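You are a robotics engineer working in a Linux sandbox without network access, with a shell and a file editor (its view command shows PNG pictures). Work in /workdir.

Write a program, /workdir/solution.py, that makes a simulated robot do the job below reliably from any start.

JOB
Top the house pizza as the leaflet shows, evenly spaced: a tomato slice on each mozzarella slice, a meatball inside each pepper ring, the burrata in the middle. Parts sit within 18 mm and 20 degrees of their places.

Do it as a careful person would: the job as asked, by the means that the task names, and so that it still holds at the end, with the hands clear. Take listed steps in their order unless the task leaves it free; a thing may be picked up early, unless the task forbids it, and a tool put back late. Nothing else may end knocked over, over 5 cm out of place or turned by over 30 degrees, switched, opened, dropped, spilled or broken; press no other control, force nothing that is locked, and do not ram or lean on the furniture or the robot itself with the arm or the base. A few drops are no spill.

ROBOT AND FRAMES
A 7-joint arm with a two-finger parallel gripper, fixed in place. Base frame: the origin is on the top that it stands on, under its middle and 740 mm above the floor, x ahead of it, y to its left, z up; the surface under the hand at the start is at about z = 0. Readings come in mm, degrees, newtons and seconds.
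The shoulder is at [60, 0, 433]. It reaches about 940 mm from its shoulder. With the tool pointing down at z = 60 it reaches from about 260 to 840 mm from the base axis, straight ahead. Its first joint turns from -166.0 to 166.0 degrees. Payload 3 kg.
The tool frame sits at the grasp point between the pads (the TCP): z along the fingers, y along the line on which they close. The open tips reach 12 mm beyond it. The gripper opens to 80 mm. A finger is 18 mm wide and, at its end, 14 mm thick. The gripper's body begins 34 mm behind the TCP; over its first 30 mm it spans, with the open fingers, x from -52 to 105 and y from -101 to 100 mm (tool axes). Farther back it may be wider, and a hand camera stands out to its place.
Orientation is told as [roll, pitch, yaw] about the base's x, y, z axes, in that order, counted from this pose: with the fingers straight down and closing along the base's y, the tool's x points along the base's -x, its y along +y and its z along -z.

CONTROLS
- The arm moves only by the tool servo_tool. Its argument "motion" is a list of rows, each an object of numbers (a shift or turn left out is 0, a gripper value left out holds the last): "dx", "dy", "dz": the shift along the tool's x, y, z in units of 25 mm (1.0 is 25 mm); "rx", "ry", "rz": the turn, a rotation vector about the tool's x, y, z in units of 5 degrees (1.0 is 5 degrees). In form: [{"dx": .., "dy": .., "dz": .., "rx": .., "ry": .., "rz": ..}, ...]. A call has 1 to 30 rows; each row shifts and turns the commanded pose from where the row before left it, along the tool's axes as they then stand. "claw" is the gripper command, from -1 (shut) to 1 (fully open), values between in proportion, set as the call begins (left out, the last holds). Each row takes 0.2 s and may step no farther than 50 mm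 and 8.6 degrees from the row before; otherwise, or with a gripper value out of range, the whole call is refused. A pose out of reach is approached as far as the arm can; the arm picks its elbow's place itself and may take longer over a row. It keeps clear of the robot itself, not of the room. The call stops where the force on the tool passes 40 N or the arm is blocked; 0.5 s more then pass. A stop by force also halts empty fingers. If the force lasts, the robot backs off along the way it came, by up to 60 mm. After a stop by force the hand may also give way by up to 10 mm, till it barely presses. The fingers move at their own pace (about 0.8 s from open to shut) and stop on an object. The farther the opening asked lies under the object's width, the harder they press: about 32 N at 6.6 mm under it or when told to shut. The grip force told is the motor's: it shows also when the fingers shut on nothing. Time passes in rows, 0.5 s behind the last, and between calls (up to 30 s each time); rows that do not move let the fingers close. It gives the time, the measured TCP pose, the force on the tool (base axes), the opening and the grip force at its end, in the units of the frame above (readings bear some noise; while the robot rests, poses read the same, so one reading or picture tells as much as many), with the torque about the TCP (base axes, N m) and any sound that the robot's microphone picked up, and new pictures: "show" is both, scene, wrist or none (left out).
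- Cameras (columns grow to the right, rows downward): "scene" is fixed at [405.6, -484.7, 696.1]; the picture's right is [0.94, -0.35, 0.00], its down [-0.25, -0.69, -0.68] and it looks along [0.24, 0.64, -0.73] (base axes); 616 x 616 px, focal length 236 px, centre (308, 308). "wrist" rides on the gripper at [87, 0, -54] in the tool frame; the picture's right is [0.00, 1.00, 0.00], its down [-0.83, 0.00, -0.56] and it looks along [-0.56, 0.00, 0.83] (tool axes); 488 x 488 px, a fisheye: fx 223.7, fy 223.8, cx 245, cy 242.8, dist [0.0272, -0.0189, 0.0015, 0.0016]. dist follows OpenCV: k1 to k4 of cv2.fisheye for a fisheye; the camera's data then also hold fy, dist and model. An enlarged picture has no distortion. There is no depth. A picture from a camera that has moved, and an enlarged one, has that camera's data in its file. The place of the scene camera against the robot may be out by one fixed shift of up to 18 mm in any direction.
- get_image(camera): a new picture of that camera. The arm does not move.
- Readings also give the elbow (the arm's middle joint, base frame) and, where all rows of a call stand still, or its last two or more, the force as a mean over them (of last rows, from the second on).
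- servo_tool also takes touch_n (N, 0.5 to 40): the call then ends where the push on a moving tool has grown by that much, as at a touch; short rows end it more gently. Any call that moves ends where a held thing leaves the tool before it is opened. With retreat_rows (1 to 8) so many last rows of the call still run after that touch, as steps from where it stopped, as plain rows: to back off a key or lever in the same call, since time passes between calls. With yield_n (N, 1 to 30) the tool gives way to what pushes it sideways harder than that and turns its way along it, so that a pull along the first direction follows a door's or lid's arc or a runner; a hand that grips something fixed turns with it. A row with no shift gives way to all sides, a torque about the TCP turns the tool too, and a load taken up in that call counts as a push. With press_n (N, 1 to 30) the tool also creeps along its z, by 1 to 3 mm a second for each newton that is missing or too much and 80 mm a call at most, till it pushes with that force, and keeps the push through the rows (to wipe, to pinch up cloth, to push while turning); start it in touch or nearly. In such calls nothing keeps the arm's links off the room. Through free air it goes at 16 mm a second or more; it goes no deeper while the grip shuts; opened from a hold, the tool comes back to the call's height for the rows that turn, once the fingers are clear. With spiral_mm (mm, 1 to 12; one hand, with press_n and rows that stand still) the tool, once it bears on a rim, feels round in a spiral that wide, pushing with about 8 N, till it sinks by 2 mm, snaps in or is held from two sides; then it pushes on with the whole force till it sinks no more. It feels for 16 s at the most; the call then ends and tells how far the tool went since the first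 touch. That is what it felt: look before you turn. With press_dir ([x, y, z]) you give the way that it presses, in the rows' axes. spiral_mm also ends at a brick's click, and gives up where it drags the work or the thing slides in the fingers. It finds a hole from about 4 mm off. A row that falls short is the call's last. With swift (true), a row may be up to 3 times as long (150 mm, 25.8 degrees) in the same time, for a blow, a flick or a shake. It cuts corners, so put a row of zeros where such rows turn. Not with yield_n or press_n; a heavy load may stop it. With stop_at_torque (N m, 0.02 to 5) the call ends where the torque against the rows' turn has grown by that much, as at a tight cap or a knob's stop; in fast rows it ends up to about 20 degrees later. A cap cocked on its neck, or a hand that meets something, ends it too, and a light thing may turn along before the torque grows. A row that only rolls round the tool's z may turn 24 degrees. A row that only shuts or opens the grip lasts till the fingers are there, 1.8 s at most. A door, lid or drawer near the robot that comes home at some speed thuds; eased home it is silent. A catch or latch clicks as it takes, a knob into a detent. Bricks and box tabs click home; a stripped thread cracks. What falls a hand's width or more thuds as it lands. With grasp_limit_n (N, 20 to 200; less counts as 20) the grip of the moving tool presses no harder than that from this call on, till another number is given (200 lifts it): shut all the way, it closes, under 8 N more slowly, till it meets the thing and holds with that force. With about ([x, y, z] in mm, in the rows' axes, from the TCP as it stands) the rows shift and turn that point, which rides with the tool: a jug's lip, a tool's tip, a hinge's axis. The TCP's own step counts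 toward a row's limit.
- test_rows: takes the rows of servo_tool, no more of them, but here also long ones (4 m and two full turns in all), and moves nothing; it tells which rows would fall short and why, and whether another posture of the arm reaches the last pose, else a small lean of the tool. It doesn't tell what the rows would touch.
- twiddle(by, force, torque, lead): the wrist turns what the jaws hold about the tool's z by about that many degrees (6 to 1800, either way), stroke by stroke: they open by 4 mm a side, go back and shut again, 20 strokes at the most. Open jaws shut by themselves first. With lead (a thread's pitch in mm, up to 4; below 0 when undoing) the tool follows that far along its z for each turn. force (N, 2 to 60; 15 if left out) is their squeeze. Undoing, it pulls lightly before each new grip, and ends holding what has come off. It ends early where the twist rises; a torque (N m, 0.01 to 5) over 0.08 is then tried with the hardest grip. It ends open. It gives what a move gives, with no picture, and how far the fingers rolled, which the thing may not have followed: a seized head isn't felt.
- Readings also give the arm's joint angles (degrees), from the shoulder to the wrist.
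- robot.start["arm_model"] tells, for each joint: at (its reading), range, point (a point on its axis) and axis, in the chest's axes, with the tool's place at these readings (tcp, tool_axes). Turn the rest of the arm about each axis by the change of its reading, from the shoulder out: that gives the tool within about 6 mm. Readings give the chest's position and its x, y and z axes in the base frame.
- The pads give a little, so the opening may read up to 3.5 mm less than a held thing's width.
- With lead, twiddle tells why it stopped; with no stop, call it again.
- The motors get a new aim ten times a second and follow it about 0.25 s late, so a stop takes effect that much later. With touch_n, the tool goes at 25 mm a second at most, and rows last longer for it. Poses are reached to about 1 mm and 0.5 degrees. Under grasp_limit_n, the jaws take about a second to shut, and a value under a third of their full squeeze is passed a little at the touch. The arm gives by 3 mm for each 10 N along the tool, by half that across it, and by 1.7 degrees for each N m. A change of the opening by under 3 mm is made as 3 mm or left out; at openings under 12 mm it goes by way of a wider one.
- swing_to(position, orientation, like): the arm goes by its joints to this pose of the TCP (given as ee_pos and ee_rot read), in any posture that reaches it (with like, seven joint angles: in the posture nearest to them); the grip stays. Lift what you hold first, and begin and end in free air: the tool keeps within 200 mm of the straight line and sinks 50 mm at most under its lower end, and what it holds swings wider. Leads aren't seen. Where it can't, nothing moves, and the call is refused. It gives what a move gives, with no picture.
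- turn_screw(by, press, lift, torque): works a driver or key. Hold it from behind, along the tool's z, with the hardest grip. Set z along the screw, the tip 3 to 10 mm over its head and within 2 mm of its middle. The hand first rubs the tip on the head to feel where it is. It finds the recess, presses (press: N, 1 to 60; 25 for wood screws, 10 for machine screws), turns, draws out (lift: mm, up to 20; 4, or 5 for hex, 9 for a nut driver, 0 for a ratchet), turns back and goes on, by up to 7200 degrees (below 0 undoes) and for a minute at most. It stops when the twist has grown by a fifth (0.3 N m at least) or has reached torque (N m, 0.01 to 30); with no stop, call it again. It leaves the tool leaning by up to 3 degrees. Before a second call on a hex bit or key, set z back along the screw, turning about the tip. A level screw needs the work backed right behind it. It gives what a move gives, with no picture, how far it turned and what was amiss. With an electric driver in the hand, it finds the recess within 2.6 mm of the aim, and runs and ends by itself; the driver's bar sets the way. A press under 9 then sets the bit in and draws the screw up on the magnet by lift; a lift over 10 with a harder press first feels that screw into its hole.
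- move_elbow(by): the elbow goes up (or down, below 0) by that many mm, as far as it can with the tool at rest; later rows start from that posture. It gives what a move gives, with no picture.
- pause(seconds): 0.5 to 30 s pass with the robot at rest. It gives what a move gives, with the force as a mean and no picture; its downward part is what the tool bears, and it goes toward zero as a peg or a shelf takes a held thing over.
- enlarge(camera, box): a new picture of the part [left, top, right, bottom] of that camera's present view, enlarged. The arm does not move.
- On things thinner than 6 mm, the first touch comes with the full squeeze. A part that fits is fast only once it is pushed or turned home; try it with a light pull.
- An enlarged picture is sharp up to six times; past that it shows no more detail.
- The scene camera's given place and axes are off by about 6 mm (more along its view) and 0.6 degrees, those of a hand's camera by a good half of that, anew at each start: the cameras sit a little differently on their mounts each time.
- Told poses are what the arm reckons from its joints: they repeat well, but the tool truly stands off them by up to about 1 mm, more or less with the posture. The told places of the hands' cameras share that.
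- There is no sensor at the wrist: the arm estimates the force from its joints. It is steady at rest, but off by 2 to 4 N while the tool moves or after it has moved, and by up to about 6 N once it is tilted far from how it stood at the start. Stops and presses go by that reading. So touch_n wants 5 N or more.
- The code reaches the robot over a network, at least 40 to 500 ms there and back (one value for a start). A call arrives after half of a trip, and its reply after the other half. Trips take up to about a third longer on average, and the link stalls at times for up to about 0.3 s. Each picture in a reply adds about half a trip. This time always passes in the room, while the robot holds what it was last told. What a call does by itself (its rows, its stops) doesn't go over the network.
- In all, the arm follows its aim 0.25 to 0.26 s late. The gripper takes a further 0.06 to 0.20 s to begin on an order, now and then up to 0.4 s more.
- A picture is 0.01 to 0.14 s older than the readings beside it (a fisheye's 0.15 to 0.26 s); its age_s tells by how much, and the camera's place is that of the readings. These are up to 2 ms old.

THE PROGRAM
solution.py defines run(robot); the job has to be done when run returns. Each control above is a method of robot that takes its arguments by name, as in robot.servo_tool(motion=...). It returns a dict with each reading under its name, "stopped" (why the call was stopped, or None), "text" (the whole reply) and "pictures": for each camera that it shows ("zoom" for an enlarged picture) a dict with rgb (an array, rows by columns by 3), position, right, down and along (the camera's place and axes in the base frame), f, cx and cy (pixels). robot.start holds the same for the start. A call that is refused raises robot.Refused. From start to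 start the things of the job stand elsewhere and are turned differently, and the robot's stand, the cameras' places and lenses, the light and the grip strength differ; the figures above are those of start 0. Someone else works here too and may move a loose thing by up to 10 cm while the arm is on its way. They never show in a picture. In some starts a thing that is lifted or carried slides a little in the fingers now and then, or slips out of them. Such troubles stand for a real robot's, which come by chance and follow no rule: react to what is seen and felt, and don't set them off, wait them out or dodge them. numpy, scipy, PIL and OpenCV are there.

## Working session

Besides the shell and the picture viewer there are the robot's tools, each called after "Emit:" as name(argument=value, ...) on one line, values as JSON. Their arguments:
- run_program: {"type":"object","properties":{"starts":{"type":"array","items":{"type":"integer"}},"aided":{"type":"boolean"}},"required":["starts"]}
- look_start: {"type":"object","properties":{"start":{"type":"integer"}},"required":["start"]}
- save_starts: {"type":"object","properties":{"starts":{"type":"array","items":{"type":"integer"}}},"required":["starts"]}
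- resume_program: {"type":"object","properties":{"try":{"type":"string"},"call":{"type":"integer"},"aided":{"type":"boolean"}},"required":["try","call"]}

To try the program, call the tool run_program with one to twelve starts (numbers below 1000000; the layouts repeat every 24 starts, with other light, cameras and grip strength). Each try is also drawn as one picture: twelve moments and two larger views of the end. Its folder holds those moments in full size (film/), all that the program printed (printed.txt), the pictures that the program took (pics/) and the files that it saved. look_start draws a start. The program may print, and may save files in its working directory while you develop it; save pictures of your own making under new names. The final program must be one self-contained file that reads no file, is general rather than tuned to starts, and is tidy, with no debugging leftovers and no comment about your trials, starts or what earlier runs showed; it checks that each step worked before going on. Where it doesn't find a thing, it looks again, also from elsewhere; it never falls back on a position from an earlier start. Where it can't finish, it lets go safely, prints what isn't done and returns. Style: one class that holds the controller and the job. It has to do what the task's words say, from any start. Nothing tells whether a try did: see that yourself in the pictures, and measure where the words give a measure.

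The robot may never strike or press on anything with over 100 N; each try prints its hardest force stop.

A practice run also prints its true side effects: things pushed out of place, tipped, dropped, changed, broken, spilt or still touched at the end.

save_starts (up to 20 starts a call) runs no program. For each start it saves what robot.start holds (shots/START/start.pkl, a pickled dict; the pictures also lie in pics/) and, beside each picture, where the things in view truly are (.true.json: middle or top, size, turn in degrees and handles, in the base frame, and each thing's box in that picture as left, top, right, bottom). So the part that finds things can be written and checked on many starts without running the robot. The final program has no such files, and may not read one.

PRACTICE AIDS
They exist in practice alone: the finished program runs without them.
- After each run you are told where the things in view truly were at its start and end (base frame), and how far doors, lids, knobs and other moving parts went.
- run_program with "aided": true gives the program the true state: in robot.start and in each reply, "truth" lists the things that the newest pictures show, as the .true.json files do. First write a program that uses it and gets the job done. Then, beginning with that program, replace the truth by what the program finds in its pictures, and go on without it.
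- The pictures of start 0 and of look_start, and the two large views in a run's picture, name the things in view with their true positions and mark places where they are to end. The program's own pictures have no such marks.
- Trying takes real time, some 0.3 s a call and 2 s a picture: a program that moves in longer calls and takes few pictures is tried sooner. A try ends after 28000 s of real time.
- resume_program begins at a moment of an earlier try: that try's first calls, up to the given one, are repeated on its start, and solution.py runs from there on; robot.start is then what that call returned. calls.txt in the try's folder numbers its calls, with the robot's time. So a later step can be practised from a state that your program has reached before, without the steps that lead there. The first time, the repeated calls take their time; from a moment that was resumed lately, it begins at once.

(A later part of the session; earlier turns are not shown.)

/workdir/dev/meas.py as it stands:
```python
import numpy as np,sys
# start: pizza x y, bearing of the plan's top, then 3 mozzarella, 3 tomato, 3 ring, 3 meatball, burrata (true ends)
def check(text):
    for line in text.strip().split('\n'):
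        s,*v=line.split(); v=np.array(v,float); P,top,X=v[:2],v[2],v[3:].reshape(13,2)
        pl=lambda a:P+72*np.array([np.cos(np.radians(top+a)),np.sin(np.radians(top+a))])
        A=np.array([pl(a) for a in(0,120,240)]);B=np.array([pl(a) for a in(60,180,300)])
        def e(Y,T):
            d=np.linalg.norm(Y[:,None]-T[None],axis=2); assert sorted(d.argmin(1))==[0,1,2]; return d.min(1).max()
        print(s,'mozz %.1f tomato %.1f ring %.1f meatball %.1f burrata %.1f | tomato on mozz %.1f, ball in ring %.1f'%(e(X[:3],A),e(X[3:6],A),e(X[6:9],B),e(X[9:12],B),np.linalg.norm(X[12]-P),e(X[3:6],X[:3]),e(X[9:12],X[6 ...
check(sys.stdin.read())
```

View /workdir/dev/m.png

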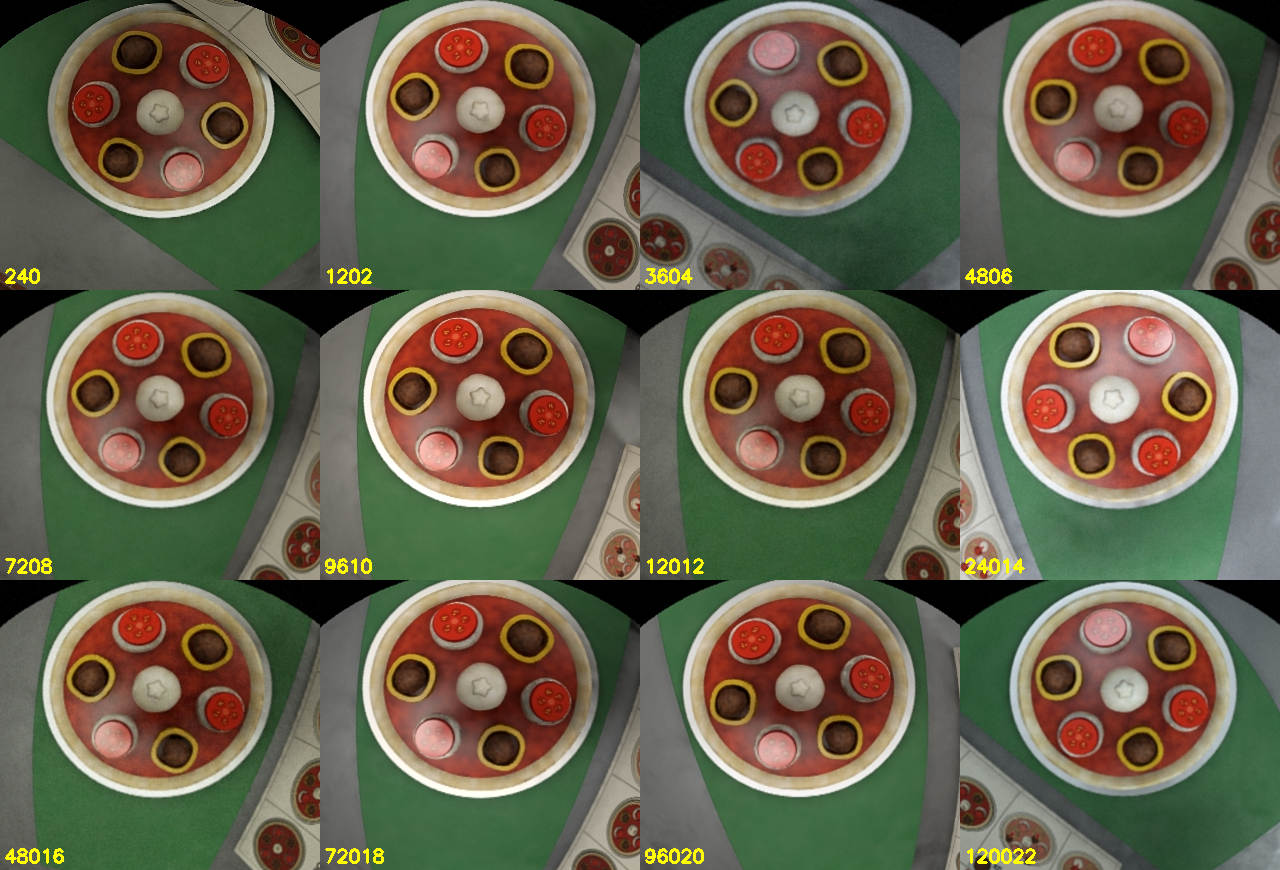

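Emit:
run_program(starts=[241,1203,3605,4807,7209,9611,12013,24015,48017,72019,96021,120023])

```text
start 241: the program ran to its end; ended at 702 s after 434 calls; force stops 0; side effects: none; picture: runs/032_start241/film.png
truly, at the start (base frame, mm): mozzarella slice middle [468.0, 425.0, 6.0], turned 170.0 degrees; mozzarella slice middle [267.0, 255.0, 18.0], turned 170.0 degrees; mozzarella slice middle [179.0, 256.0, 18.0], turned 129.0 degrees; vine tomato slice middle [355.0, 171.0, 17.0], turned -41.0 degrees; vine tomato slice middle [267.0, 169.0, 17.0], turned 17.0 degrees; vine tomato slice middle [173.0, 134.0, 17.0], turned 98.0 degrees; yellow pepper ring middle [355.0, 647.0, 19.0], turned -133.0 degrees; yellow pepper ring middle [267.0, 646.0, 19.0], turned -50.0 degrees; yellow pepper ring middle [179.0, 648.0, 19.0], turned 87.0 degrees; beef meatball middle [402.0, 730.0, 26.0], turned 168.0 degrees; beef meatball middle [287.0, 728.0, 26.0], turned -13.0 degrees; beef meatball middle [219.0, 759.0, 26.0], turned -72.0 degrees; burrata middle [145.0, 730.0, 34.0], turned 90.0 degrees; house pizza leaflet middle [-20.0, 456.0, 133.0], turned 90.0 degrees; sauced pizza middle [255.0, 450.0, 21.0], turned 90.0 degrees; topping board middle [250.0, 450.0, 6.0], turned 90.0 degrees
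truly, at the end (base frame, mm): mozzarella slice middle [183.0, 450.0, 29.0], turned 117.0 degrees; mozzarella slice middle [291.0, 513.0, 29.0], turned 171.0 degrees; mozzarella slice middle [291.0, 389.0, 29.0], turned 141.0 degrees; vine tomato slice middle [181.0, 450.0, 40.0], turned -101.0 degrees; vine tomato slice middle [291.0, 513.0, 40.0], turned 4.0 degrees; vine tomato slice middle [291.0, 389.0, 40.0], turned 99.0 degrees; yellow pepper ring middle [219.0, 388.0, 30.0], turned -165.0 degrees; yellow pepper ring middle [219.0, 513.0, 30.0], turned -29.0 degrees; yellow pepper ring middle [326.0, 451.0, 30.0], turned 154.0 degrees; beef meatball middle [328.0, 452.0, 37.0], turned 166.0 degrees; beef meatball middle [218.0, 388.0, 37.0], turned -6.0 degrees; beef meatball middle [219.0, 513.0, 37.0], turned -72.0 degrees; burrata middle [254.0, 452.0, 45.0], turned 93.0 degrees; sauced pizza middle [255.0, 450.0, 21.0], turned 90.0 degrees; topping board middle [250.0, 450.0, 6.0], turned 90.0 degrees; house pizza leaflet middle [-20.0, 456.0, 133.0], turned 90.0 degrees
Setback: the mozzarella is not between the fingers.
Setback: the ring is not in the hand.
The pizza is topped.

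start 1203: the program ran to its end; ended at 742 s after 424 calls; force stops 0; side effects: none; picture: runs/032_start1203/film.png
truly, at the start (base frame, mm): mozzarella slice middle [432.0, 1.0, 18.0], turned -69.0 degrees; mozzarella slice middle [369.0, 62.0, 18.0], turned 125.0 degrees; mozzarella slice middle [307.0, 125.0, 18.0], turned 84.0 degrees; vine tomato slice middle [488.0, -73.0, 5.0], turned 42.0 degrees; vine tomato slice middle [346.0, -47.0, 17.0], turned 129.0 degrees; vine tomato slice middle [245.0, 63.0, 17.0], turned -174.0 degrees; yellow pepper ring middle [708.0, 277.0, 19.0], turned -178.0 degrees; yellow pepper ring middle [646.0, 339.0, 19.0], turned -94.0 degrees; yellow pepper ring middle [584.0, 402.0, 19.0], turned 42.0 degrees; beef meatball middle [812.0, 261.0, 14.0], turned -66.0 degrees; beef meatball middle [718.0, 383.0, 26.0], turned -58.0 degrees; beef meatball middle [672.0, 434.0, 26.0], turned -171.0 degrees; burrata middle [581.0, 513.0, 34.0], turned 107.0 degrees; house pizza leaflet middle [306.0, 405.0, 133.0], turned 44.0 degrees; sauced pizza middle [498.0, 209.0, 21.0], turned 45.0 degrees; topping board middle [495.0, 212.0, 6.0], turned 45.0 degrees
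truly, at the end (base frame, mm): mozzarella slice middle [448.0, 260.0, 29.0], turned -122.0 degrees; mozzarella slice middle [569.0, 226.0, 29.0], turned 115.0 degrees; mozzarella slice middle [481.0, 138.0, 29.0], turned 83.0 degrees; vine tomato slice middle [447.0, 259.0, 40.0], turned 46.0 degrees; vine tomato slice middle [569.0, 226.0, 40.0], turned 124.0 degrees; vine tomato slice middle [481.0, 138.0, 40.0], turned -167.0 degrees; yellow pepper ring middle [519.0, 277.0, 30.0], turned -159.0 degrees; yellow pepper ring middle [550.0, 157.0, 30.0], turned -22.0 degrees; yellow pepper ring middle [430.0, 189.0, 30.0], turned -8.0 degrees; beef meatball middle [549.0, 157.0, 37.0], turned -69.0 degrees; beef meatball middle [432.0, 189.0, 37.0], turned -58.0 degrees; beef meatball middle [519.0, 277.0, 37.0], turned -172.0 degrees; burrata middle [500.0, 208.0, 45.0], turned 104.0 degrees; sauced pizza middle [498.0, 209.0, 21.0], turned 45.0 degrees; topping board middle [495.0, 212.0, 6.0], turned 45.0 degrees; house pizza leaflet middle [306.0, 405.0, 133.0], turned 44.0 degrees
Setback: the burrata is not between the fingers.
The pizza is topped.

start 3605: the program ran to its end; ended at 676 s after 443 calls; force stops 0; side effects: none; picture: runs/032_start3605/film.png
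truly, at the start (base frame, mm): mozzarella slice middle [405.0, 306.0, 18.0], turned -24.0 degrees; mozzarella slice middle [317.0, 305.0, 18.0], turned 170.0 degrees; mozzarella slice middle [229.0, 306.0, 18.0], turned 129.0 degrees; vine tomato slice middle [523.0, 373.0, 5.0], turned 158.0 degrees; vine tomato slice middle [317.0, 219.0, 17.0], turned 17.0 degrees; vine tomato slice middle [229.0, 218.0, 17.0], turned -129.0 degrees; yellow pepper ring middle [405.0, 697.0, 19.0], turned -133.0 degrees; yellow pepper ring middle [317.0, 696.0, 19.0], turned -50.0 degrees; yellow pepper ring middle [229.0, 698.0, 19.0], turned 87.0 degrees; beef meatball middle [501.0, 592.0, 14.0], turned -162.0 degrees; beef meatball middle [337.0, 778.0, 26.0], turned -13.0 degrees; beef meatball middle [225.0, 757.0, 26.0], turned 177.0 degrees; burrata middle [121.0, 782.0, 22.0], turned -134.0 degrees; sauced pizza middle [305.0, 500.0, 21.0], turned 90.0 degrees; topping board middle [300.0, 500.0, 6.0], turned 90.0 degrees
truly, at the end (base frame, mm): mozzarella slice middle [340.0, 437.0, 29.0], turned -4.0 degrees; mozzarella slice middle [339.0, 561.0, 29.0], turned 171.0 degrees; mozzarella slice middle [232.0, 499.0, 29.0], turned 62.0 degrees; vine tomato slice middle [231.0, 499.0, 40.0], turned 91.0 degrees; vine tomato slice middle [339.0, 436.0, 40.0], turned 70.0 degrees; vine tomato slice middle [338.0, 561.0, 40.0], turned -137.0 degrees; yellow pepper ring middle [378.0, 500.0, 30.0], turned -134.0 degrees; yellow pepper ring middle [268.0, 437.0, 30.0], turned -86.0 degrees; yellow pepper ring middle [267.0, 561.0, 30.0], turned 108.0 degrees; beef meatball middle [267.0, 437.0, 37.0], turned -161.0 degrees; beef meatball middle [267.0, 561.0, 37.0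], turned 4.0 degrees; beef meatball middle [377.0, 499.0, 37.0], turned 176.0 degrees; burrata middle [303.0, 500.0, 45.0], turned -134.0 degrees; sauced pizza middle [305.0, 500.0, 21.0], turned 90.0 degrees; topping board middle [300.0, 500.0, 6.0], turned 90.0 degrees; house pizza leaflet middle [16.0, 496.0, 133.0], turned 89.0 degrees
Setback: the ring is not between the fingers.
The pizza is topped.

start 4807: the program ran to its end; ended at 585 s after 397 calls; force stops 0; side effects: none; picture: runs/032_start4807/film.png
truly, at the start (base frame, mm): mozzarella slice middle [432.0, 267.0, 6.0], turned 84.0 degrees; mozzarella slice middle [267.0, 255.0, 18.0], turned 170.0 degrees; mozzarella slice middle [179.0, 256.0, 18.0], turned 129.0 degrees; vine tomato slice middle [355.0, 171.0, 17.0], turned -41.0 degrees; vine tomato slice middle [249.0, 156.0, 17.0], turned 81.0 degrees; vine tomato slice middle [179.0, 168.0, 17.0], turned -129.0 degrees; yellow pepper ring middle [355.0, 647.0, 19.0], turned -133.0 degrees; yellow pepper ring middle [267.0, 646.0, 19.0], turned -50.0 degrees; yellow pepper ring middle [179.0, 648.0, 19.0], turned 87.0 degrees; beef meatball middle [441.0, 540.0, 14.0], turned -45.0 degrees; beef meatball middle [287.0, 728.0, 26.0], turned -13.0 degrees; beef meatball middle [116.0, 675.0, 26.0], turned -175.0 degrees; burrata middle [113.0, 761.0, 34.0], turned 27.0 degrees; house pizza leaflet middle [-40.0, 435.0, 133.0], turned 92.0 degrees; sauced pizza middle [255.0, 450.0, 21.0], turned 90.0 degrees; topping board middle [250.0, 450.0, 6.0], turned 90.0 degrees
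truly, at the end (base frame, mm): mozzarella slice middle [183.0, 450.0, 29.0], turned 81.0 degrees; mozzarella slice middle [290.0, 512.0, 29.0], turned 172.0 degrees; mozzarella slice middle [290.0, 388.0, 29.0], turned 140.0 degrees; vine tomato slice middle [289.0, 512.0, 40.0], turned -41.0 degrees; vine tomato slice middle [182.0, 450.0, 40.0], turned 78.0 degrees; vine tomato slice middle [289.0, 387.0, 40.0], turned -143.0 degrees; yellow pepper ring middle [218.0, 512.0, 30.0], turned -110.0 degrees; yellow pepper ring middle [218.0, 388.0, 30.0], turned -94.0 degrees; yellow pepper ring middle [327.0, 450.0, 30.0], turned 155.0 degrees; beef meatball middle [327.0, 450.0, 37.0], turned -48.0 degrees; beef meatball middle [217.0, 388.0, 37.0], turned -10.0 degrees; beef meatball middle [218.0, 511.0, 37.0], turned -171.0 degrees; burrata middle [254.0, 451.0, 45.0], turned 29.0 degrees; sauced pizza middle [255.0, 450.0, 21.0], turned 90.0 degrees; topping board middle [250.0, 450.0, 6.0], turned 90.0 degrees; house pizza leaflet middle [-40.0, 435.0, 133.0], turned 92.0 degrees
The pizza is topped.

start 7209: the program ran to its end; ended at 813 s after 443 calls; force stops 0; side effects: none; picture: runs/032_start7209/film.png
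truly, at the start (base frame, mm): mozzarella slice middle [629.0, 353.0, 18.0], turned 111.0 degrees; mozzarella slice middle [692.0, 291.0, 18.0], turned -55.0 degrees; mozzarella slice middle [753.0, 229.0, 18.0], turned -96.0 degrees; vine tomato slice middle [689.0, 413.0, 17.0], turned 94.0 degrees; vine tomato slice middle [752.0, 352.0, 17.0], turned 152.0 degrees; vine tomato slice middle [793.0, 298.0, 17.0], turned -122.0 degrees; yellow pepper ring middle [309.0, 97.0, 19.0], turned -75.0 degrees; yellow pepper ring middle [415.0, 15.0, 19.0], turned 86.0 degrees; yellow pepper ring middle [494.0, -64.0, 19.0], turned 77.0 degrees; beef meatball middle [397.0, 228.0, 14.0], turned 55.0 degrees; beef meatball middle [343.0, -29.0, 26.0], turned 122.0 degrees; beef meatball middle [438.0, -128.0, 26.0], turned 179.0 degrees; burrata middle [472.0, -205.0, 25.0], turned -153.0 degrees; sauced pizza middle [562.0, 145.0, 21.0], turned -135.0 degrees; topping board middle [566.0, 141.0, 6.0], turned -135.0 degrees; house pizza leaflet middle [782.0, -43.0, 133.0], turned -137.0 degrees
truly, at the end (base frame, mm): mozzarella slice middle [612.0, 94.0, 29.0], turned 170.0 degrees; mozzarella slice middle [492.0, 126.0, 29.0], turned -71.0 degrees; mozzarella slice middle [580.0, 215.0, 29.0], turned -92.0 degrees; vine tomato slice middle [612.0, 94.0, 40.0], turned 172.0 degrees; vine tomato slice middle [491.0, 127.0, 40.0], turned 106.0 degrees; vine tomato slice middle [580.0, 213.0, 40.0], turned -170.0 degrees; yellow pepper ring middle [543.0, 76.0, 30.0], turned -48.0 degrees; yellow pepper ring middle [631.0, 164.0, 30.0], turned 74.0 degrees; yellow pepper ring middle [511.0, 195.0, 30.0], turned 6.0 degrees; beef meatball middle [510.0, 193.0,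 37.0], turned 56.0 degrees; beef meatball middle [542.0, 77.0, 37.0], turned 125.0 degrees; beef meatball middle [630.0, 162.0, 37.0], turned 177.0 degrees; burrata middle [566.0, 146.0, 45.0], turned -140.0 degrees; sauced pizza middle [562.0, 145.0, 21.0], turned -135.0 degrees; topping board middle [566.0, 141.0, 6.0], turned -135.0 degrees; house pizza leaflet middle [782.0, -43.0, 133.0], turned -137.0 degrees
Setback: the burrata is not in the hand.
Setback: the tomato is not in the hand.
The pizza is topped.

start 9611: the program ran to its end; ended at 749 s after 441 calls; force stops 0; side effects: none; picture: runs/032_start9611/film.png
truly, at the start (base frame, mm): mozzarella slice middle [346.0, 209.0, 18.0], turned -166.0 degrees; mozzarella slice middle [267.0, 255.0, 18.0], turned 170.0 degrees; mozzarella slice middle [179.0, 256.0, 18.0], turned 129.0 degrees; vine tomato slice middle [531.0, 270.0, 5.0], turned 74.0 degrees; vine tomato slice middle [267.0, 169.0, 17.0], turned 17.0 degrees; vine tomato slice middle [179.0, 168.0, 17.0], turned -129.0 degrees; yellow pepper ring middle [355.0, 647.0, 19.0], turned -133.0 degrees; yellow pepper ring middle [267.0, 646.0, 19.0], turned -50.0 degrees; yellow pepper ring middle [169.0, 660.0, 19.0], turned -6.0 degrees; beef meatball middle [425.0, 734.0, 14.0], turned -174.0 degrees; beef meatball middle [287.0, 728.0, 26.0], turned -13.0 degrees; beef meatball middle [219.0, 732.0, 26.0], turned -126.0 degrees; burrata middle [145.0, 730.0, 34.0], turned 90.0 degrees; sauced pizza middle [255.0, 450.0, 21.0], turned 90.0 degrees; topping board middle [250.0, 450.0, 6.0], turned 90.0 degrees; house pizza leaflet middle [-35.0, 524.0, 133.0], turned 91.0 degrees
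truly, at the end (base frame, mm): mozzarella slice middle [183.0, 450.0, 29.0], turned 149.0 degrees; mozzarella slice middle [290.0, 513.0, 29.0], turned 171.0 degrees; mozzarella slice middle [290.0, 389.0, 29.0], turned 140.0 degrees; vine tomato slice middle [289.0, 513.0, 40.0], turned 73.0 degrees; vine tomato slice middle [181.0, 450.0, 40.0], turned 1.0 degrees; vine tomato slice middle [290.0, 388.0, 40.0], turned -142.0 degrees; yellow pepper ring middle [218.0, 512.0, 30.0], turned -110.0 degrees; yellow pepper ring middle [326.0, 449.0, 30.0], turned 31.0 degrees; yellow pepper ring middle [219.0, 387.0, 30.0], turned -58.0 degrees; beef meatball middle [326.0, 448.0, 37.0], turned -179.0 degrees; beef meatball middle [217.0, 386.0, 37.0], turned -10.0 degrees; beef meatball middle [217.0, 512.0, 37.0], turned -120.0 degrees; burrata middle [253.0, 450.0, 45.0], turned 92.0 degrees; sauced pizza middle [255.0, 450.0, 21.0], turned 90.0 degrees; topping board middle [250.0, 450.0, 6.0], turned 90.0 degrees; house pizza leaflet middle [-35.0, 524.0, 133.0], turned 91.0 degrees
Setback: the tomato is not between the fingers.
Setback: the tomato is not as it seemed.
Setback: the tomato is not between the fingers.
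The pizza is topped.

start 12013: the program ran to its end; ended at 590 s after 389 calls; force stops 0; side effects: none; picture: runs/032_start12013/film.png
truly, at the start (base frame, mm): mozzarella slice middle [470.0, 402.0, 6.0], turned -62.0 degrees; mozzarella slice middle [267.0, 305.0, 18.0], turned 170.0 degrees; mozzarella slice middle [179.0, 306.0, 18.0], turned 129.0 degrees; vine tomato slice middle [362.0, 258.0, 17.0], turned 68.0 degrees; vine tomato slice middle [267.0, 219.0, 17.0], turned 17.0 degrees; vine tomato slice middle [169.0, 209.0, 17.0], turned -95.0 degrees; yellow pepper ring middle [355.0, 697.0, 19.0], turned -133.0 degrees; yellow pepper ring middle [267.0, 696.0, 19.0], turned -49.0 degrees; yellow pepper ring middle [128.0, 710.0, 19.0], turned 163.0 degrees; beef meatball middle [439.0, 583.0, 14.0], turned 24.0 degrees; beef meatball middle [287.0, 778.0, 26.0], turned -13.0 degrees; beef meatball middle [219.0, 782.0, 26.0], turned -126.0 degrees; burrata middle [148.0, 793.0, 34.0], turned -88.0 degrees; house pizza leaflet middle [-25.0, 433.0, 133.0], turned 91.0 degrees; sauced pizza middle [255.0, 500.0, 21.0], turned 90.0 degrees; topping board middle [250.0, 500.0, 6.0], turned 90.0 degrees
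truly, at the end (base frame, mm): mozzarella slice middle [183.0, 501.0, 29.0], turned -114.0 degrees; mozzarella slice middle [291.0, 438.0, 29.0], turned -177.0 degrees; mozzarella slice middle [291.0, 564.0, 29.0], turned 116.0 degrees; vine tomato slice middle [181.0, 502.0, 40.0], turned 1.0 degrees; vine tomato slice middle [289.0, 563.0, 40.0], turned 9.0 degrees; vine tomato slice middle [290.0, 438.0, 40.0], turned -102.0 degrees; yellow pepper ring middle [218.0, 564.0, 30.0], turned -110.0 degrees; yellow pepper ring middle [218.0, 439.0, 30.0], turned -94.0 degrees; yellow pepper ring middle [326.0, 501.0, 30.0], turned 58.0 degrees; beef meatball middle [327.0, 501.0, 37.0], turned 22.0 degrees; beef meatball middle [217.0, 564.0, 37.0], turned -2.0 degrees; beef meatball middle [217.0, 439.0, 37.0], turned -121.0 degrees; burrata middle [254.0, 500.0, 45.0], turned -91.0 degrees; sauced pizza middle [255.0, 500.0, 21.0], turned 90.0 degrees; topping board middle [250.0, 500.0, 6.0], turned 90.0 degrees; house pizza leaflet middle [-25.0, 433.0, 133.0], turned 91.0 degrees
The pizza is topped.

start 24015: the program ran to its end; ended at 699 s after 432 calls; force stops 0; side effects: none; picture: runs/032_start24015/film.png
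truly, at the start (base frame, mm): mozzarella slice middle [344.0, 283.0, 18.0], turned -174.0 degrees; mozzarella slice middle [267.0, 305.0, 18.0], turned 170.0 degrees; mozzarella slice middle [179.0, 306.0, 18.0], turned 129.0 degrees; vine tomato slice middle [503.0, 316.0, 5.0], turned -73.0 degrees; vine tomato slice middle [359.0, 195.0, 17.0], turned 22.0 degrees; vine tomato slice middle [179.0, 218.0, 17.0], turned -129.0 degrees; yellow pepper ring middle [355.0, 697.0, 19.0], turned -133.0 degrees; yellow pepper ring middle [267.0, 696.0, 19.0], turned -50.0 degrees; yellow pepper ring middle [179.0, 698.0, 19.0], turned 87.0 degrees; beef meatball middle [433.0, 709.0, 14.0], turned 26.0 degrees; beef meatball middle [284.0, 805.0, 26.0], turned 57.0 degrees; beef meatball middle [226.0, 799.0, 26.0], turned -56.0 degrees; burrata middle [127.0, 780.0, 34.0], turned -26.0 degrees; house pizza leaflet middle [-22.0, 529.0, 133.0], turned 91.0 degrees; sauced pizza middle [255.0, 500.0, 21.0], turned 90.0 degrees; topping board middle [250.0, 500.0, 6.0], turned 90.0 degrees
truly, at the end (base frame, mm): mozzarella slice middle [290.0, 438.0, 29.0], turned -143.0 degrees; mozzarella slice middle [290.0, 563.0, 29.0], turned 171.0 degrees; mozzarella slice middle [183.0, 500.0, 29.0], turned -171.0 degrees; vine tomato slice middle [289.0, 437.0, 40.0], turned -21.0 degrees; vine tomato slice middle [181.0, 500.0, 40.0], turned 16.0 degrees; vine tomato slice middle [288.0, 563.0, 40.0], turned -126.0 degrees; yellow pepper ring middle [218.0, 437.0, 30.0], turned -170.0 degrees; yellow pepper ring middle [219.0, 563.0, 30.0], turned -34.0 degrees; yellow pepper ring middle [326.0, 500.0, 30.0], turned 154.0 degrees; beef meatball middle [328.0, 500.0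, 37.0], turned 25.0 degrees; beef meatball middle [216.0, 561.0, 37.0], turned -51.0 degrees; beef meatball middle [218.0, 437.0, 37.0], turned -59.0 degrees; burrata middle [254.0, 500.0, 45.0], turned -23.0 degrees; sauced pizza middle [255.0, 500.0, 21.0], turned 90.0 degrees; topping board middle [250.0, 500.0, 6.0], turned 90.0 degrees; house pizza leaflet middle [-22.0, 529.0, 133.0], turned 91.0 degrees
Setback: the mozzarella is not between the fingers.
The pizza is topped.

start 48017: the program ran to its end; ended at 609 s after 363 calls; force stops 0; side effects: none; picture: runs/032_start48017/film.png
truly, at the start (base frame, mm): mozzarella slice middle [459.0, 247.0, 16.0], turned 118.0 degrees; mozzarella slice middle [317.0, 255.0, 18.0], turned 170.0 degrees; mozzarella slice middle [229.0, 256.0, 18.0], turned 129.0 degrees; vine tomato slice middle [451.0, 155.0, 17.0], turned 30.0 degrees; vine tomato slice middle [317.0, 169.0, 17.0], turned 17.0 degrees; vine tomato slice middle [229.0, 168.0, 17.0], turned -129.0 degrees; yellow pepper ring middle [405.0, 647.0, 19.0], turned -133.0 degrees; yellow pepper ring middle [317.0, 646.0, 19.0], turned -49.0 degrees; yellow pepper ring middle [211.0, 650.0, 19.0], turned 80.0 degrees; beef meatball middle [483.0, 495.0, 14.0], turned 129.0 degrees; beef meatball middle [334.0, 758.0, 26.0], turned 66.0 degrees; beef meatball middle [269.0, 732.0, 26.0], turned -126.0 degrees; burrata middle [148.0, 762.0, 34.0], turned -79.0 degrees; sauced pizza middle [305.0, 450.0, 21.0], turned 90.0 degrees; topping board middle [300.0, 450.0, 6.0], turned 90.0 degrees
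truly, at the end (base frame, mm): mozzarella slice middle [341.0, 386.0, 29.0], turned 85.0 degrees; mozzarella slice middle [234.0, 449.0, 29.0], turned 119.0 degrees; mozzarella slice middle [340.0, 512.0, 29.0], turned 130.0 degrees; vine tomato slice middle [233.0, 449.0, 40.0], turned -23.0 degrees; vine tomato slice middle [339.0, 513.0, 40.0], turned 17.0 degrees; vine tomato slice middle [343.0, 386.0, 40.0], turned -143.0 degrees; yellow pepper ring middle [268.0, 512.0, 30.0], turned -102.0 degrees; yellow pepper ring middle [268.0, 387.0, 30.0], turned -83.0 degrees; yellow pepper ring middle [375.0, 449.0, 30.0], turned 154.0 degrees; beef meatball middle [376.0, 449.0, 37.0], turned 130.0 degrees; beef meatball middle [266.0, 512.0, 37.0], turned 59.0 degrees; beef meatball middle [266.0, 387.0, 37.0], turned -122.0 degrees; burrata middle [305.0, 449.0, 45.0], turned -79.0 degrees; sauced pizza middle [305.0, 450.0, 21.0], turned 90.0 degrees; topping board middle [300.0, 450.0, 6.0], turned 90.0 degrees; house pizza leaflet middle [22.0, 448.0, 133.0], turned 90.0 degrees
The pizza is topped.

start 72019: the program ran to its end; ended at 563 s after 382 calls; force stops 0; side effects: none; picture: runs/032_start72019/film.png
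truly, at the start (base frame, mm): mozzarella slice middle [508.0, 473.0, 6.0], turned -27.0 degrees; mozzarella slice middle [267.0, 305.0, 18.0], turned 170.0 degrees; mozzarella slice middle [179.0, 306.0, 18.0], turned 129.0 degrees; vine tomato slice middle [546.0, 313.0, 5.0], turned -11.0 degrees; vine tomato slice middle [267.0, 219.0, 17.0], turned 17.0 degrees; vine tomato slice middle [179.0, 180.0, 17.0], turned 106.0 degrees; yellow pepper ring middle [355.0, 697.0, 19.0], turned -133.0 degrees; yellow pepper ring middle [267.0, 696.0, 19.0], turned -50.0 degrees; yellow pepper ring middle [132.0, 707.0, 19.0], turned -112.0 degrees; beef meatball middle [448.0, 700.0, 14.0], turned -169.0 degrees; beef meatball middle [287.0, 778.0, 26.0], turned -13.0 degrees; beef meatball middle [207.0, 763.0, 26.0], turned -98.0 degrees; burrata middle [124.0, 791.0, 34.0], turned 38.0 degrees; sauced pizza middle [255.0, 500.0, 21.0], turned 90.0 degrees; topping board middle [250.0, 500.0, 6.0], turned 90.0 degrees; house pizza leaflet middle [-42.0, 533.0, 133.0], turned 89.0 degrees
truly, at the end (base frame, mm): mozzarella slice middle [292.0, 562.0, 29.0], turned -23.0 degrees; mozzarella slice middle [291.0, 437.0, 29.0], turned -177.0 degrees; mozzarella slice middle [183.0, 499.0, 29.0], turned -173.0 degrees; vine tomato slice middle [184.0, 498.0, 40.0], turned -65.0 degrees; vine tomato slice middle [292.0, 562.0, 40.0], turned 10.0 degrees; vine tomato slice middle [291.0, 436.0, 40.0], turned 85.0 degrees; yellow pepper ring middle [220.0, 437.0, 30.0], turned -170.0 degrees; yellow pepper ring middle [327.0, 499.0, 30.0], turned 26.0 degrees; yellow pepper ring middle [219.0, 563.0, 30.0], turned -128.0 degrees; beef meatball middle [327.0, 498.0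, 37.0], turned -169.0 degrees; beef meatball middle [220.0, 563.0, 37.0], turned 5.0 degrees; beef meatball middle [220.0, 436.0, 37.0], turned -99.0 degrees; burrata middle [255.0, 500.0, 45.0], turned 42.0 degrees; sauced pizza middle [255.0, 500.0, 21.0], turned 90.0 degrees; topping board middle [250.0, 500.0, 6.0], turned 90.0 degrees; house pizza leaflet middle [-42.0, 533.0, 133.0], turned 89.0 degrees
The pizza is topped.

start 96021: the program ran to its end; ended at 666 s after 405 calls; force stops 0; side effects: none; picture: runs/032_start96021/film.png
truly, at the start (base frame, mm): mozzarella slice middle [533.0, 477.0, 6.0], turned 130.0 degrees; mozzarella slice middle [317.0, 255.0, 18.0], turned 170.0 degrees; mozzarella slice middle [229.0, 256.0, 18.0], turned 129.0 degrees; vine tomato slice middle [614.0, 358.0, 5.0], turned 159.0 degrees; vine tomato slice middle [307.0, 136.0, 17.0], turned 27.0 degrees; vine tomato slice middle [229.0, 168.0, 17.0], turned -129.0 degrees; yellow pepper ring middle [405.0, 647.0, 19.0], turned -133.0 degrees; yellow pepper ring middle [317.0, 646.0, 19.0], turned -50.0 degrees; yellow pepper ring middle [229.0, 648.0, 19.0], turned 87.0 degrees; beef meatball middle [477.0, 588.0, 14.0], turned -62.0 degrees; beef meatball middle [337.0, 728.0, 26.0], turned -13.0 degrees; beef meatball middle [261.0, 751.0, 26.0], turned -136.0 degrees; burrata middle [182.0, 723.0, 34.0], turned -112.0 degrees; sauced pizza middle [305.0, 450.0, 21.0], turned 90.0 degrees; topping board middle [300.0, 450.0, 6.0], turned 90.0 degrees
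truly, at the end (base frame, mm): mozzarella slice middle [234.0, 450.0, 29.0], turned 80.0 degrees; mozzarella slice middle [342.0, 513.0, 29.0], turned 173.0 degrees; mozzarella slice middle [342.0, 388.0, 29.0], turned 142.0 degrees; vine tomato slice middle [342.0, 387.0, 40.0], turned -141.0 degrees; vine tomato slice middle [343.0, 513.0, 40.0], turned 27.0 degrees; vine tomato slice middle [234.0, 449.0, 40.0], turned -132.0 degrees; yellow pepper ring middle [269.0, 512.0, 30.0], turned -98.0 degrees; yellow pepper ring middle [270.0, 387.0, 30.0], turned -85.0 degrees; yellow pepper ring middle [378.0, 449.0, 30.0], turned -18.0 degrees; beef meatball middle [270.0, 386.0, 37.0], turned -64.0 degrees; beef meatball middle [377.0, 449.0, 37.0], turned -14.0 degrees; beef meatball middle [268.0, 512.0, 37.0], turned -136.0 degrees; burrata middle [306.0, 451.0, 45.0], turned -110.0 degrees; sauced pizza middle [305.0, 450.0, 21.0], turned 90.0 degrees; topping board middle [300.0, 450.0, 6.0], turned 90.0 degrees; house pizza leaflet middle [24.0, 487.0, 133.0], turned 91.0 degrees
Setback: the ring is not between the fingers.
The pizza is topped.

start 120023: the program ran to its end; ended at 693 s after 413 calls; force stops 0; side effects: none; picture: runs/032_start120023/film.png
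truly, at the start (base frame, mm): mozzarella slice middle [405.0, 38.0, 16.0], turned -164.0 degrees; mozzarella slice middle [298.0, 133.0, 18.0], turned 125.0 degrees; mozzarella slice middle [237.0, 196.0, 18.0], turned 84.0 degrees; vine tomato slice middle [592.0, 111.0, 5.0], turned -57.0 degrees; vine tomato slice middle [222.0, 72.0, 17.0], turned -104.0 degrees; vine tomato slice middle [175.0, 134.0, 17.0], turned -174.0 degrees; yellow pepper ring middle [638.0, 348.0, 19.0], turned -178.0 degrees; yellow pepper ring middle [575.0, 410.0, 19.0], turned -94.0 degrees; yellow pepper ring middle [482.0, 498.0, 19.0], turned -80.0 degrees; beef meatball middle [742.0, 357.0, 14.0], turned 96.0 degrees; beef meatball middle [647.0, 453.0, 26.0], turned -58.0 degrees; beef meatball middle [618.0, 499.0, 26.0], turned 129.0 degrees; burrata middle [537.0, 569.0, 34.0], turned 173.0 degrees; house pizza leaflet middle [201.0, 464.0, 133.0], turned 47.0 degrees; sauced pizza middle [428.0, 279.0, 21.0], turned 45.0 degrees; topping board middle [424.0, 283.0, 6.0], turned 45.0 degrees
truly, at the end (base frame, mm): mozzarella slice middle [410.0, 210.0, 29.0], turned 154.0 degrees; mozzarella slice middle [378.0, 330.0, 29.0], turned 173.0 degrees; mozzarella slice middle [498.0, 299.0, 29.0], turned 68.0 degrees; vine tomato slice middle [379.0, 335.0, 40.0], turned -89.0 degrees; vine tomato slice middle [410.0, 210.0, 40.0], turned -104.0 degrees; vine tomato slice middle [498.0, 299.0, 40.0], turned -171.0 degrees; yellow pepper ring middle [359.0, 261.0, 30.0], turned 133.0 degrees; yellow pepper ring middle [480.0, 229.0, 30.0], turned -24.0 degrees; yellow pepper ring middle [448.0, 349.0, 30.0], turned -91.0 degrees; beef meatball middle [480.0, 229.0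, 37.0], turned 97.0 degrees; beef meatball middle [450.0, 348.0, 37.0], turned -62.0 degrees; beef meatball middle [359.0, 261.0, 37.0], turned 126.0 degrees; burrata middle [429.0, 280.0, 45.0], turned 175.0 degrees; sauced pizza middle [428.0, 279.0, 21.0], turned 45.0 degrees; topping board middle [424.0, 283.0, 6.0], turned 45.0 degrees; house pizza leaflet middle [201.0, 464.0, 133.0], turned 47.0 degrees
The pizza is topped.
```

```bash
cd /workdir/dev && python meas.py <<'E'
241 255 450 180 183 450 291 513 291 389 181 450 291 513 291 389 219 388 219 513 326 451 328 452 218 388 219 513 254 452
1203 498 209 135 448 260 569 226 481 138 447 259 569 226 481 138 519 277 550 157 430 189 549 157 432 189 519 277 500 208
3605 305 500 180 340 437 339 561 232 499 231 499 339 436 338 561 378 500 268 437 267 561 267 437 267 561 377 499 303 500
4807 255 450 180 183 450 290 512 290 388 289 512 182 450 289 387 218 512 218 388 327 450 327 450 217 388 218 511 254 451
7209 562 145 -45 612 94 492 126 580 215 612 94 491 127 580 213 543 76 631 164 511 195 510 193 542 77 630 162 566 146
9611 255 450 180 183 450 290 513 290 389 289 513 181 450 290 388 218 512 326 449 219 387 326 448 217 386 217 512 253 450
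12013 255 500 180 183 501 291 438 291 564 181 502 289 563 290 438 218 564 218 439 326 501 327 501 217 564 217 439 254 500
24015 255 500 180 290 438 290 563 183 500 289 437 181 500 288 563 218 437 219 563 326 500 328 500 216 561 218 437 254 500
48017 305 450 180 341 386 234 449 340 512 233 449 339 513 343 386 268 512 268 387 375 449 376 449 266 512 266 387 305 449
72019 255 500 180 292 562 291 437 183 499 184 498 292 562 291 436 220 437 327 499 219 563 327 498 220 563 220 436 255 500
96021 305 450 180 234 450 342 513 342 388 342 387 343 513 234 449 269 512 270 387 378 449 270 386 377 449 268 512 306 451
120023 428 279 135 410 210 378 330 498 299 379 335 410 210 498 299 359 261 480 229 448 349 480 229 450 348 359 261 429 280
E
python - <<'E'
import glob,cv2,numpy as np
T=[]
for s in (241,1203,3605,4807,7209,9611,12013,24015,48017,72019,96021,120023):
    f=sorted(glob.glob(f'/workdir/runs/032_start{s}/pics/*_wrist.png'))[-1]
    im=cv2.imread(f)[0:290,84:404].copy(); cv2.putText(im,str(s),(4,282),0,0.6,(0,255,255),2); T.append(im)
cv2.imwrite('/workdir/dev/m.png',np.vstack([np.hstack(T[i:i+4]) for i in(0,4,8)]))
E
cd /workdir; cat runs/03[12]_*/printed.txt | sed -E 's/(burrata|mozzarella|ring|tomato|meatball)/X/' | sort | uniq -c; for p in "not in the hand" "not between" "met something"; do echo "$p: $(grep -l "$p" runs/03[12]_*/printed.txt | wc -l) tries"; done; md5sum solution.py runs/03[12]_*/solution.py | cut -c1-32 | sort | uniq -c
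```

```text
241 mozz 1.4 tomato 2.0 ring 1.4 meatball 2.2 burrata 2.2 | tomato on mozz 2.0, ball in ring 2.2
1203 mozz 2.2 tomato 2.2 ring 2.8 meatball 3.8 burrata 2.2 | tomato on mozz 1.4, ball in ring 2.0
3605 mozz 2.4 tomato 3.3 ring 2.4 meatball 2.4 burrata 2.0 | tomato on mozz 1.4, ball in ring 1.4
4807 mozz 1.1 tomato 2.1 ring 1.1 meatball 2.0 burrata 1.4 | tomato on mozz 1.4, ball in ring 1.0
7209 mozz 0.9 tomato 1.7 ring 0.9 meatball 3.1 burrata 4.1 | tomato on mozz 2.0, ball in ring 2.2
9611 mozz 1.7 tomato 2.1 ring 1.4 meatball 2.6 burrata 2.0 | tomato on mozz 2.0, ball in ring 2.2
12013 mozz 1.6 tomato 2.8 ring 1.9 meatball 2.6 burrata 1.0 | tomato on mozz 2.2, ball in ring 1.0
24015 mozz 1.2 tomato 3.1 ring 1.2 meatball 3.3 burrata 1.0 | tomato on mozz 2.0, ball in ring 3.6
48017 mozz 1.6 tomato 2.6 ring 2.2 meatball 3.1 burrata 1.0 | tomato on mozz 2.0, ball in ring 2.0
72019 mozz 1.1 tomato 2.2 ring 1.2 meatball 2.0 burrata 0.0 | tomato on mozz 1.4, ball in ring 1.0
96021 mozz 1.2 tomato 2.1 ring 1.4 meatball 1.9 burrata 1.4 | tomato on mozz 1.0, ball in ring 1.0
120023 mozz 1.4 tomato 5.4 ring 1.4 meatball 3.4 burrata 1.4 | tomato on mozz 5.1, ball in ring 2.2
      2 Setback: the X is not as it seemed.
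      8 Setback: the X is not between the fingers.
      6 Setback: the X is not in the hand.
      1 Setback: the fingers met something at the X.
     24 The pizza is topped.
not in the hand: 5 tries
not between: 7 tries
met something: 1 tries
     25 cbc293d7b364595e96c6e19b283bec61
```

View /workdir/dev/m.png

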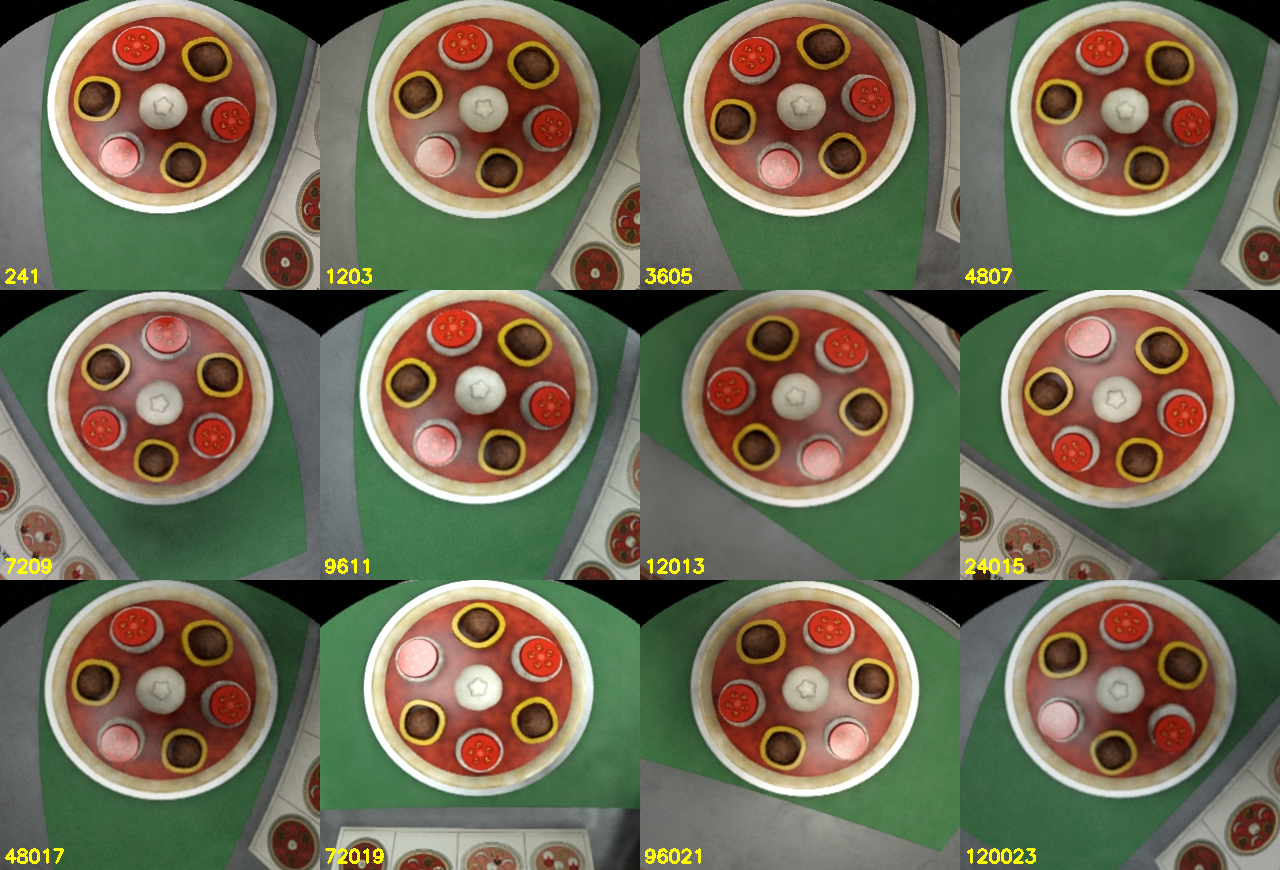

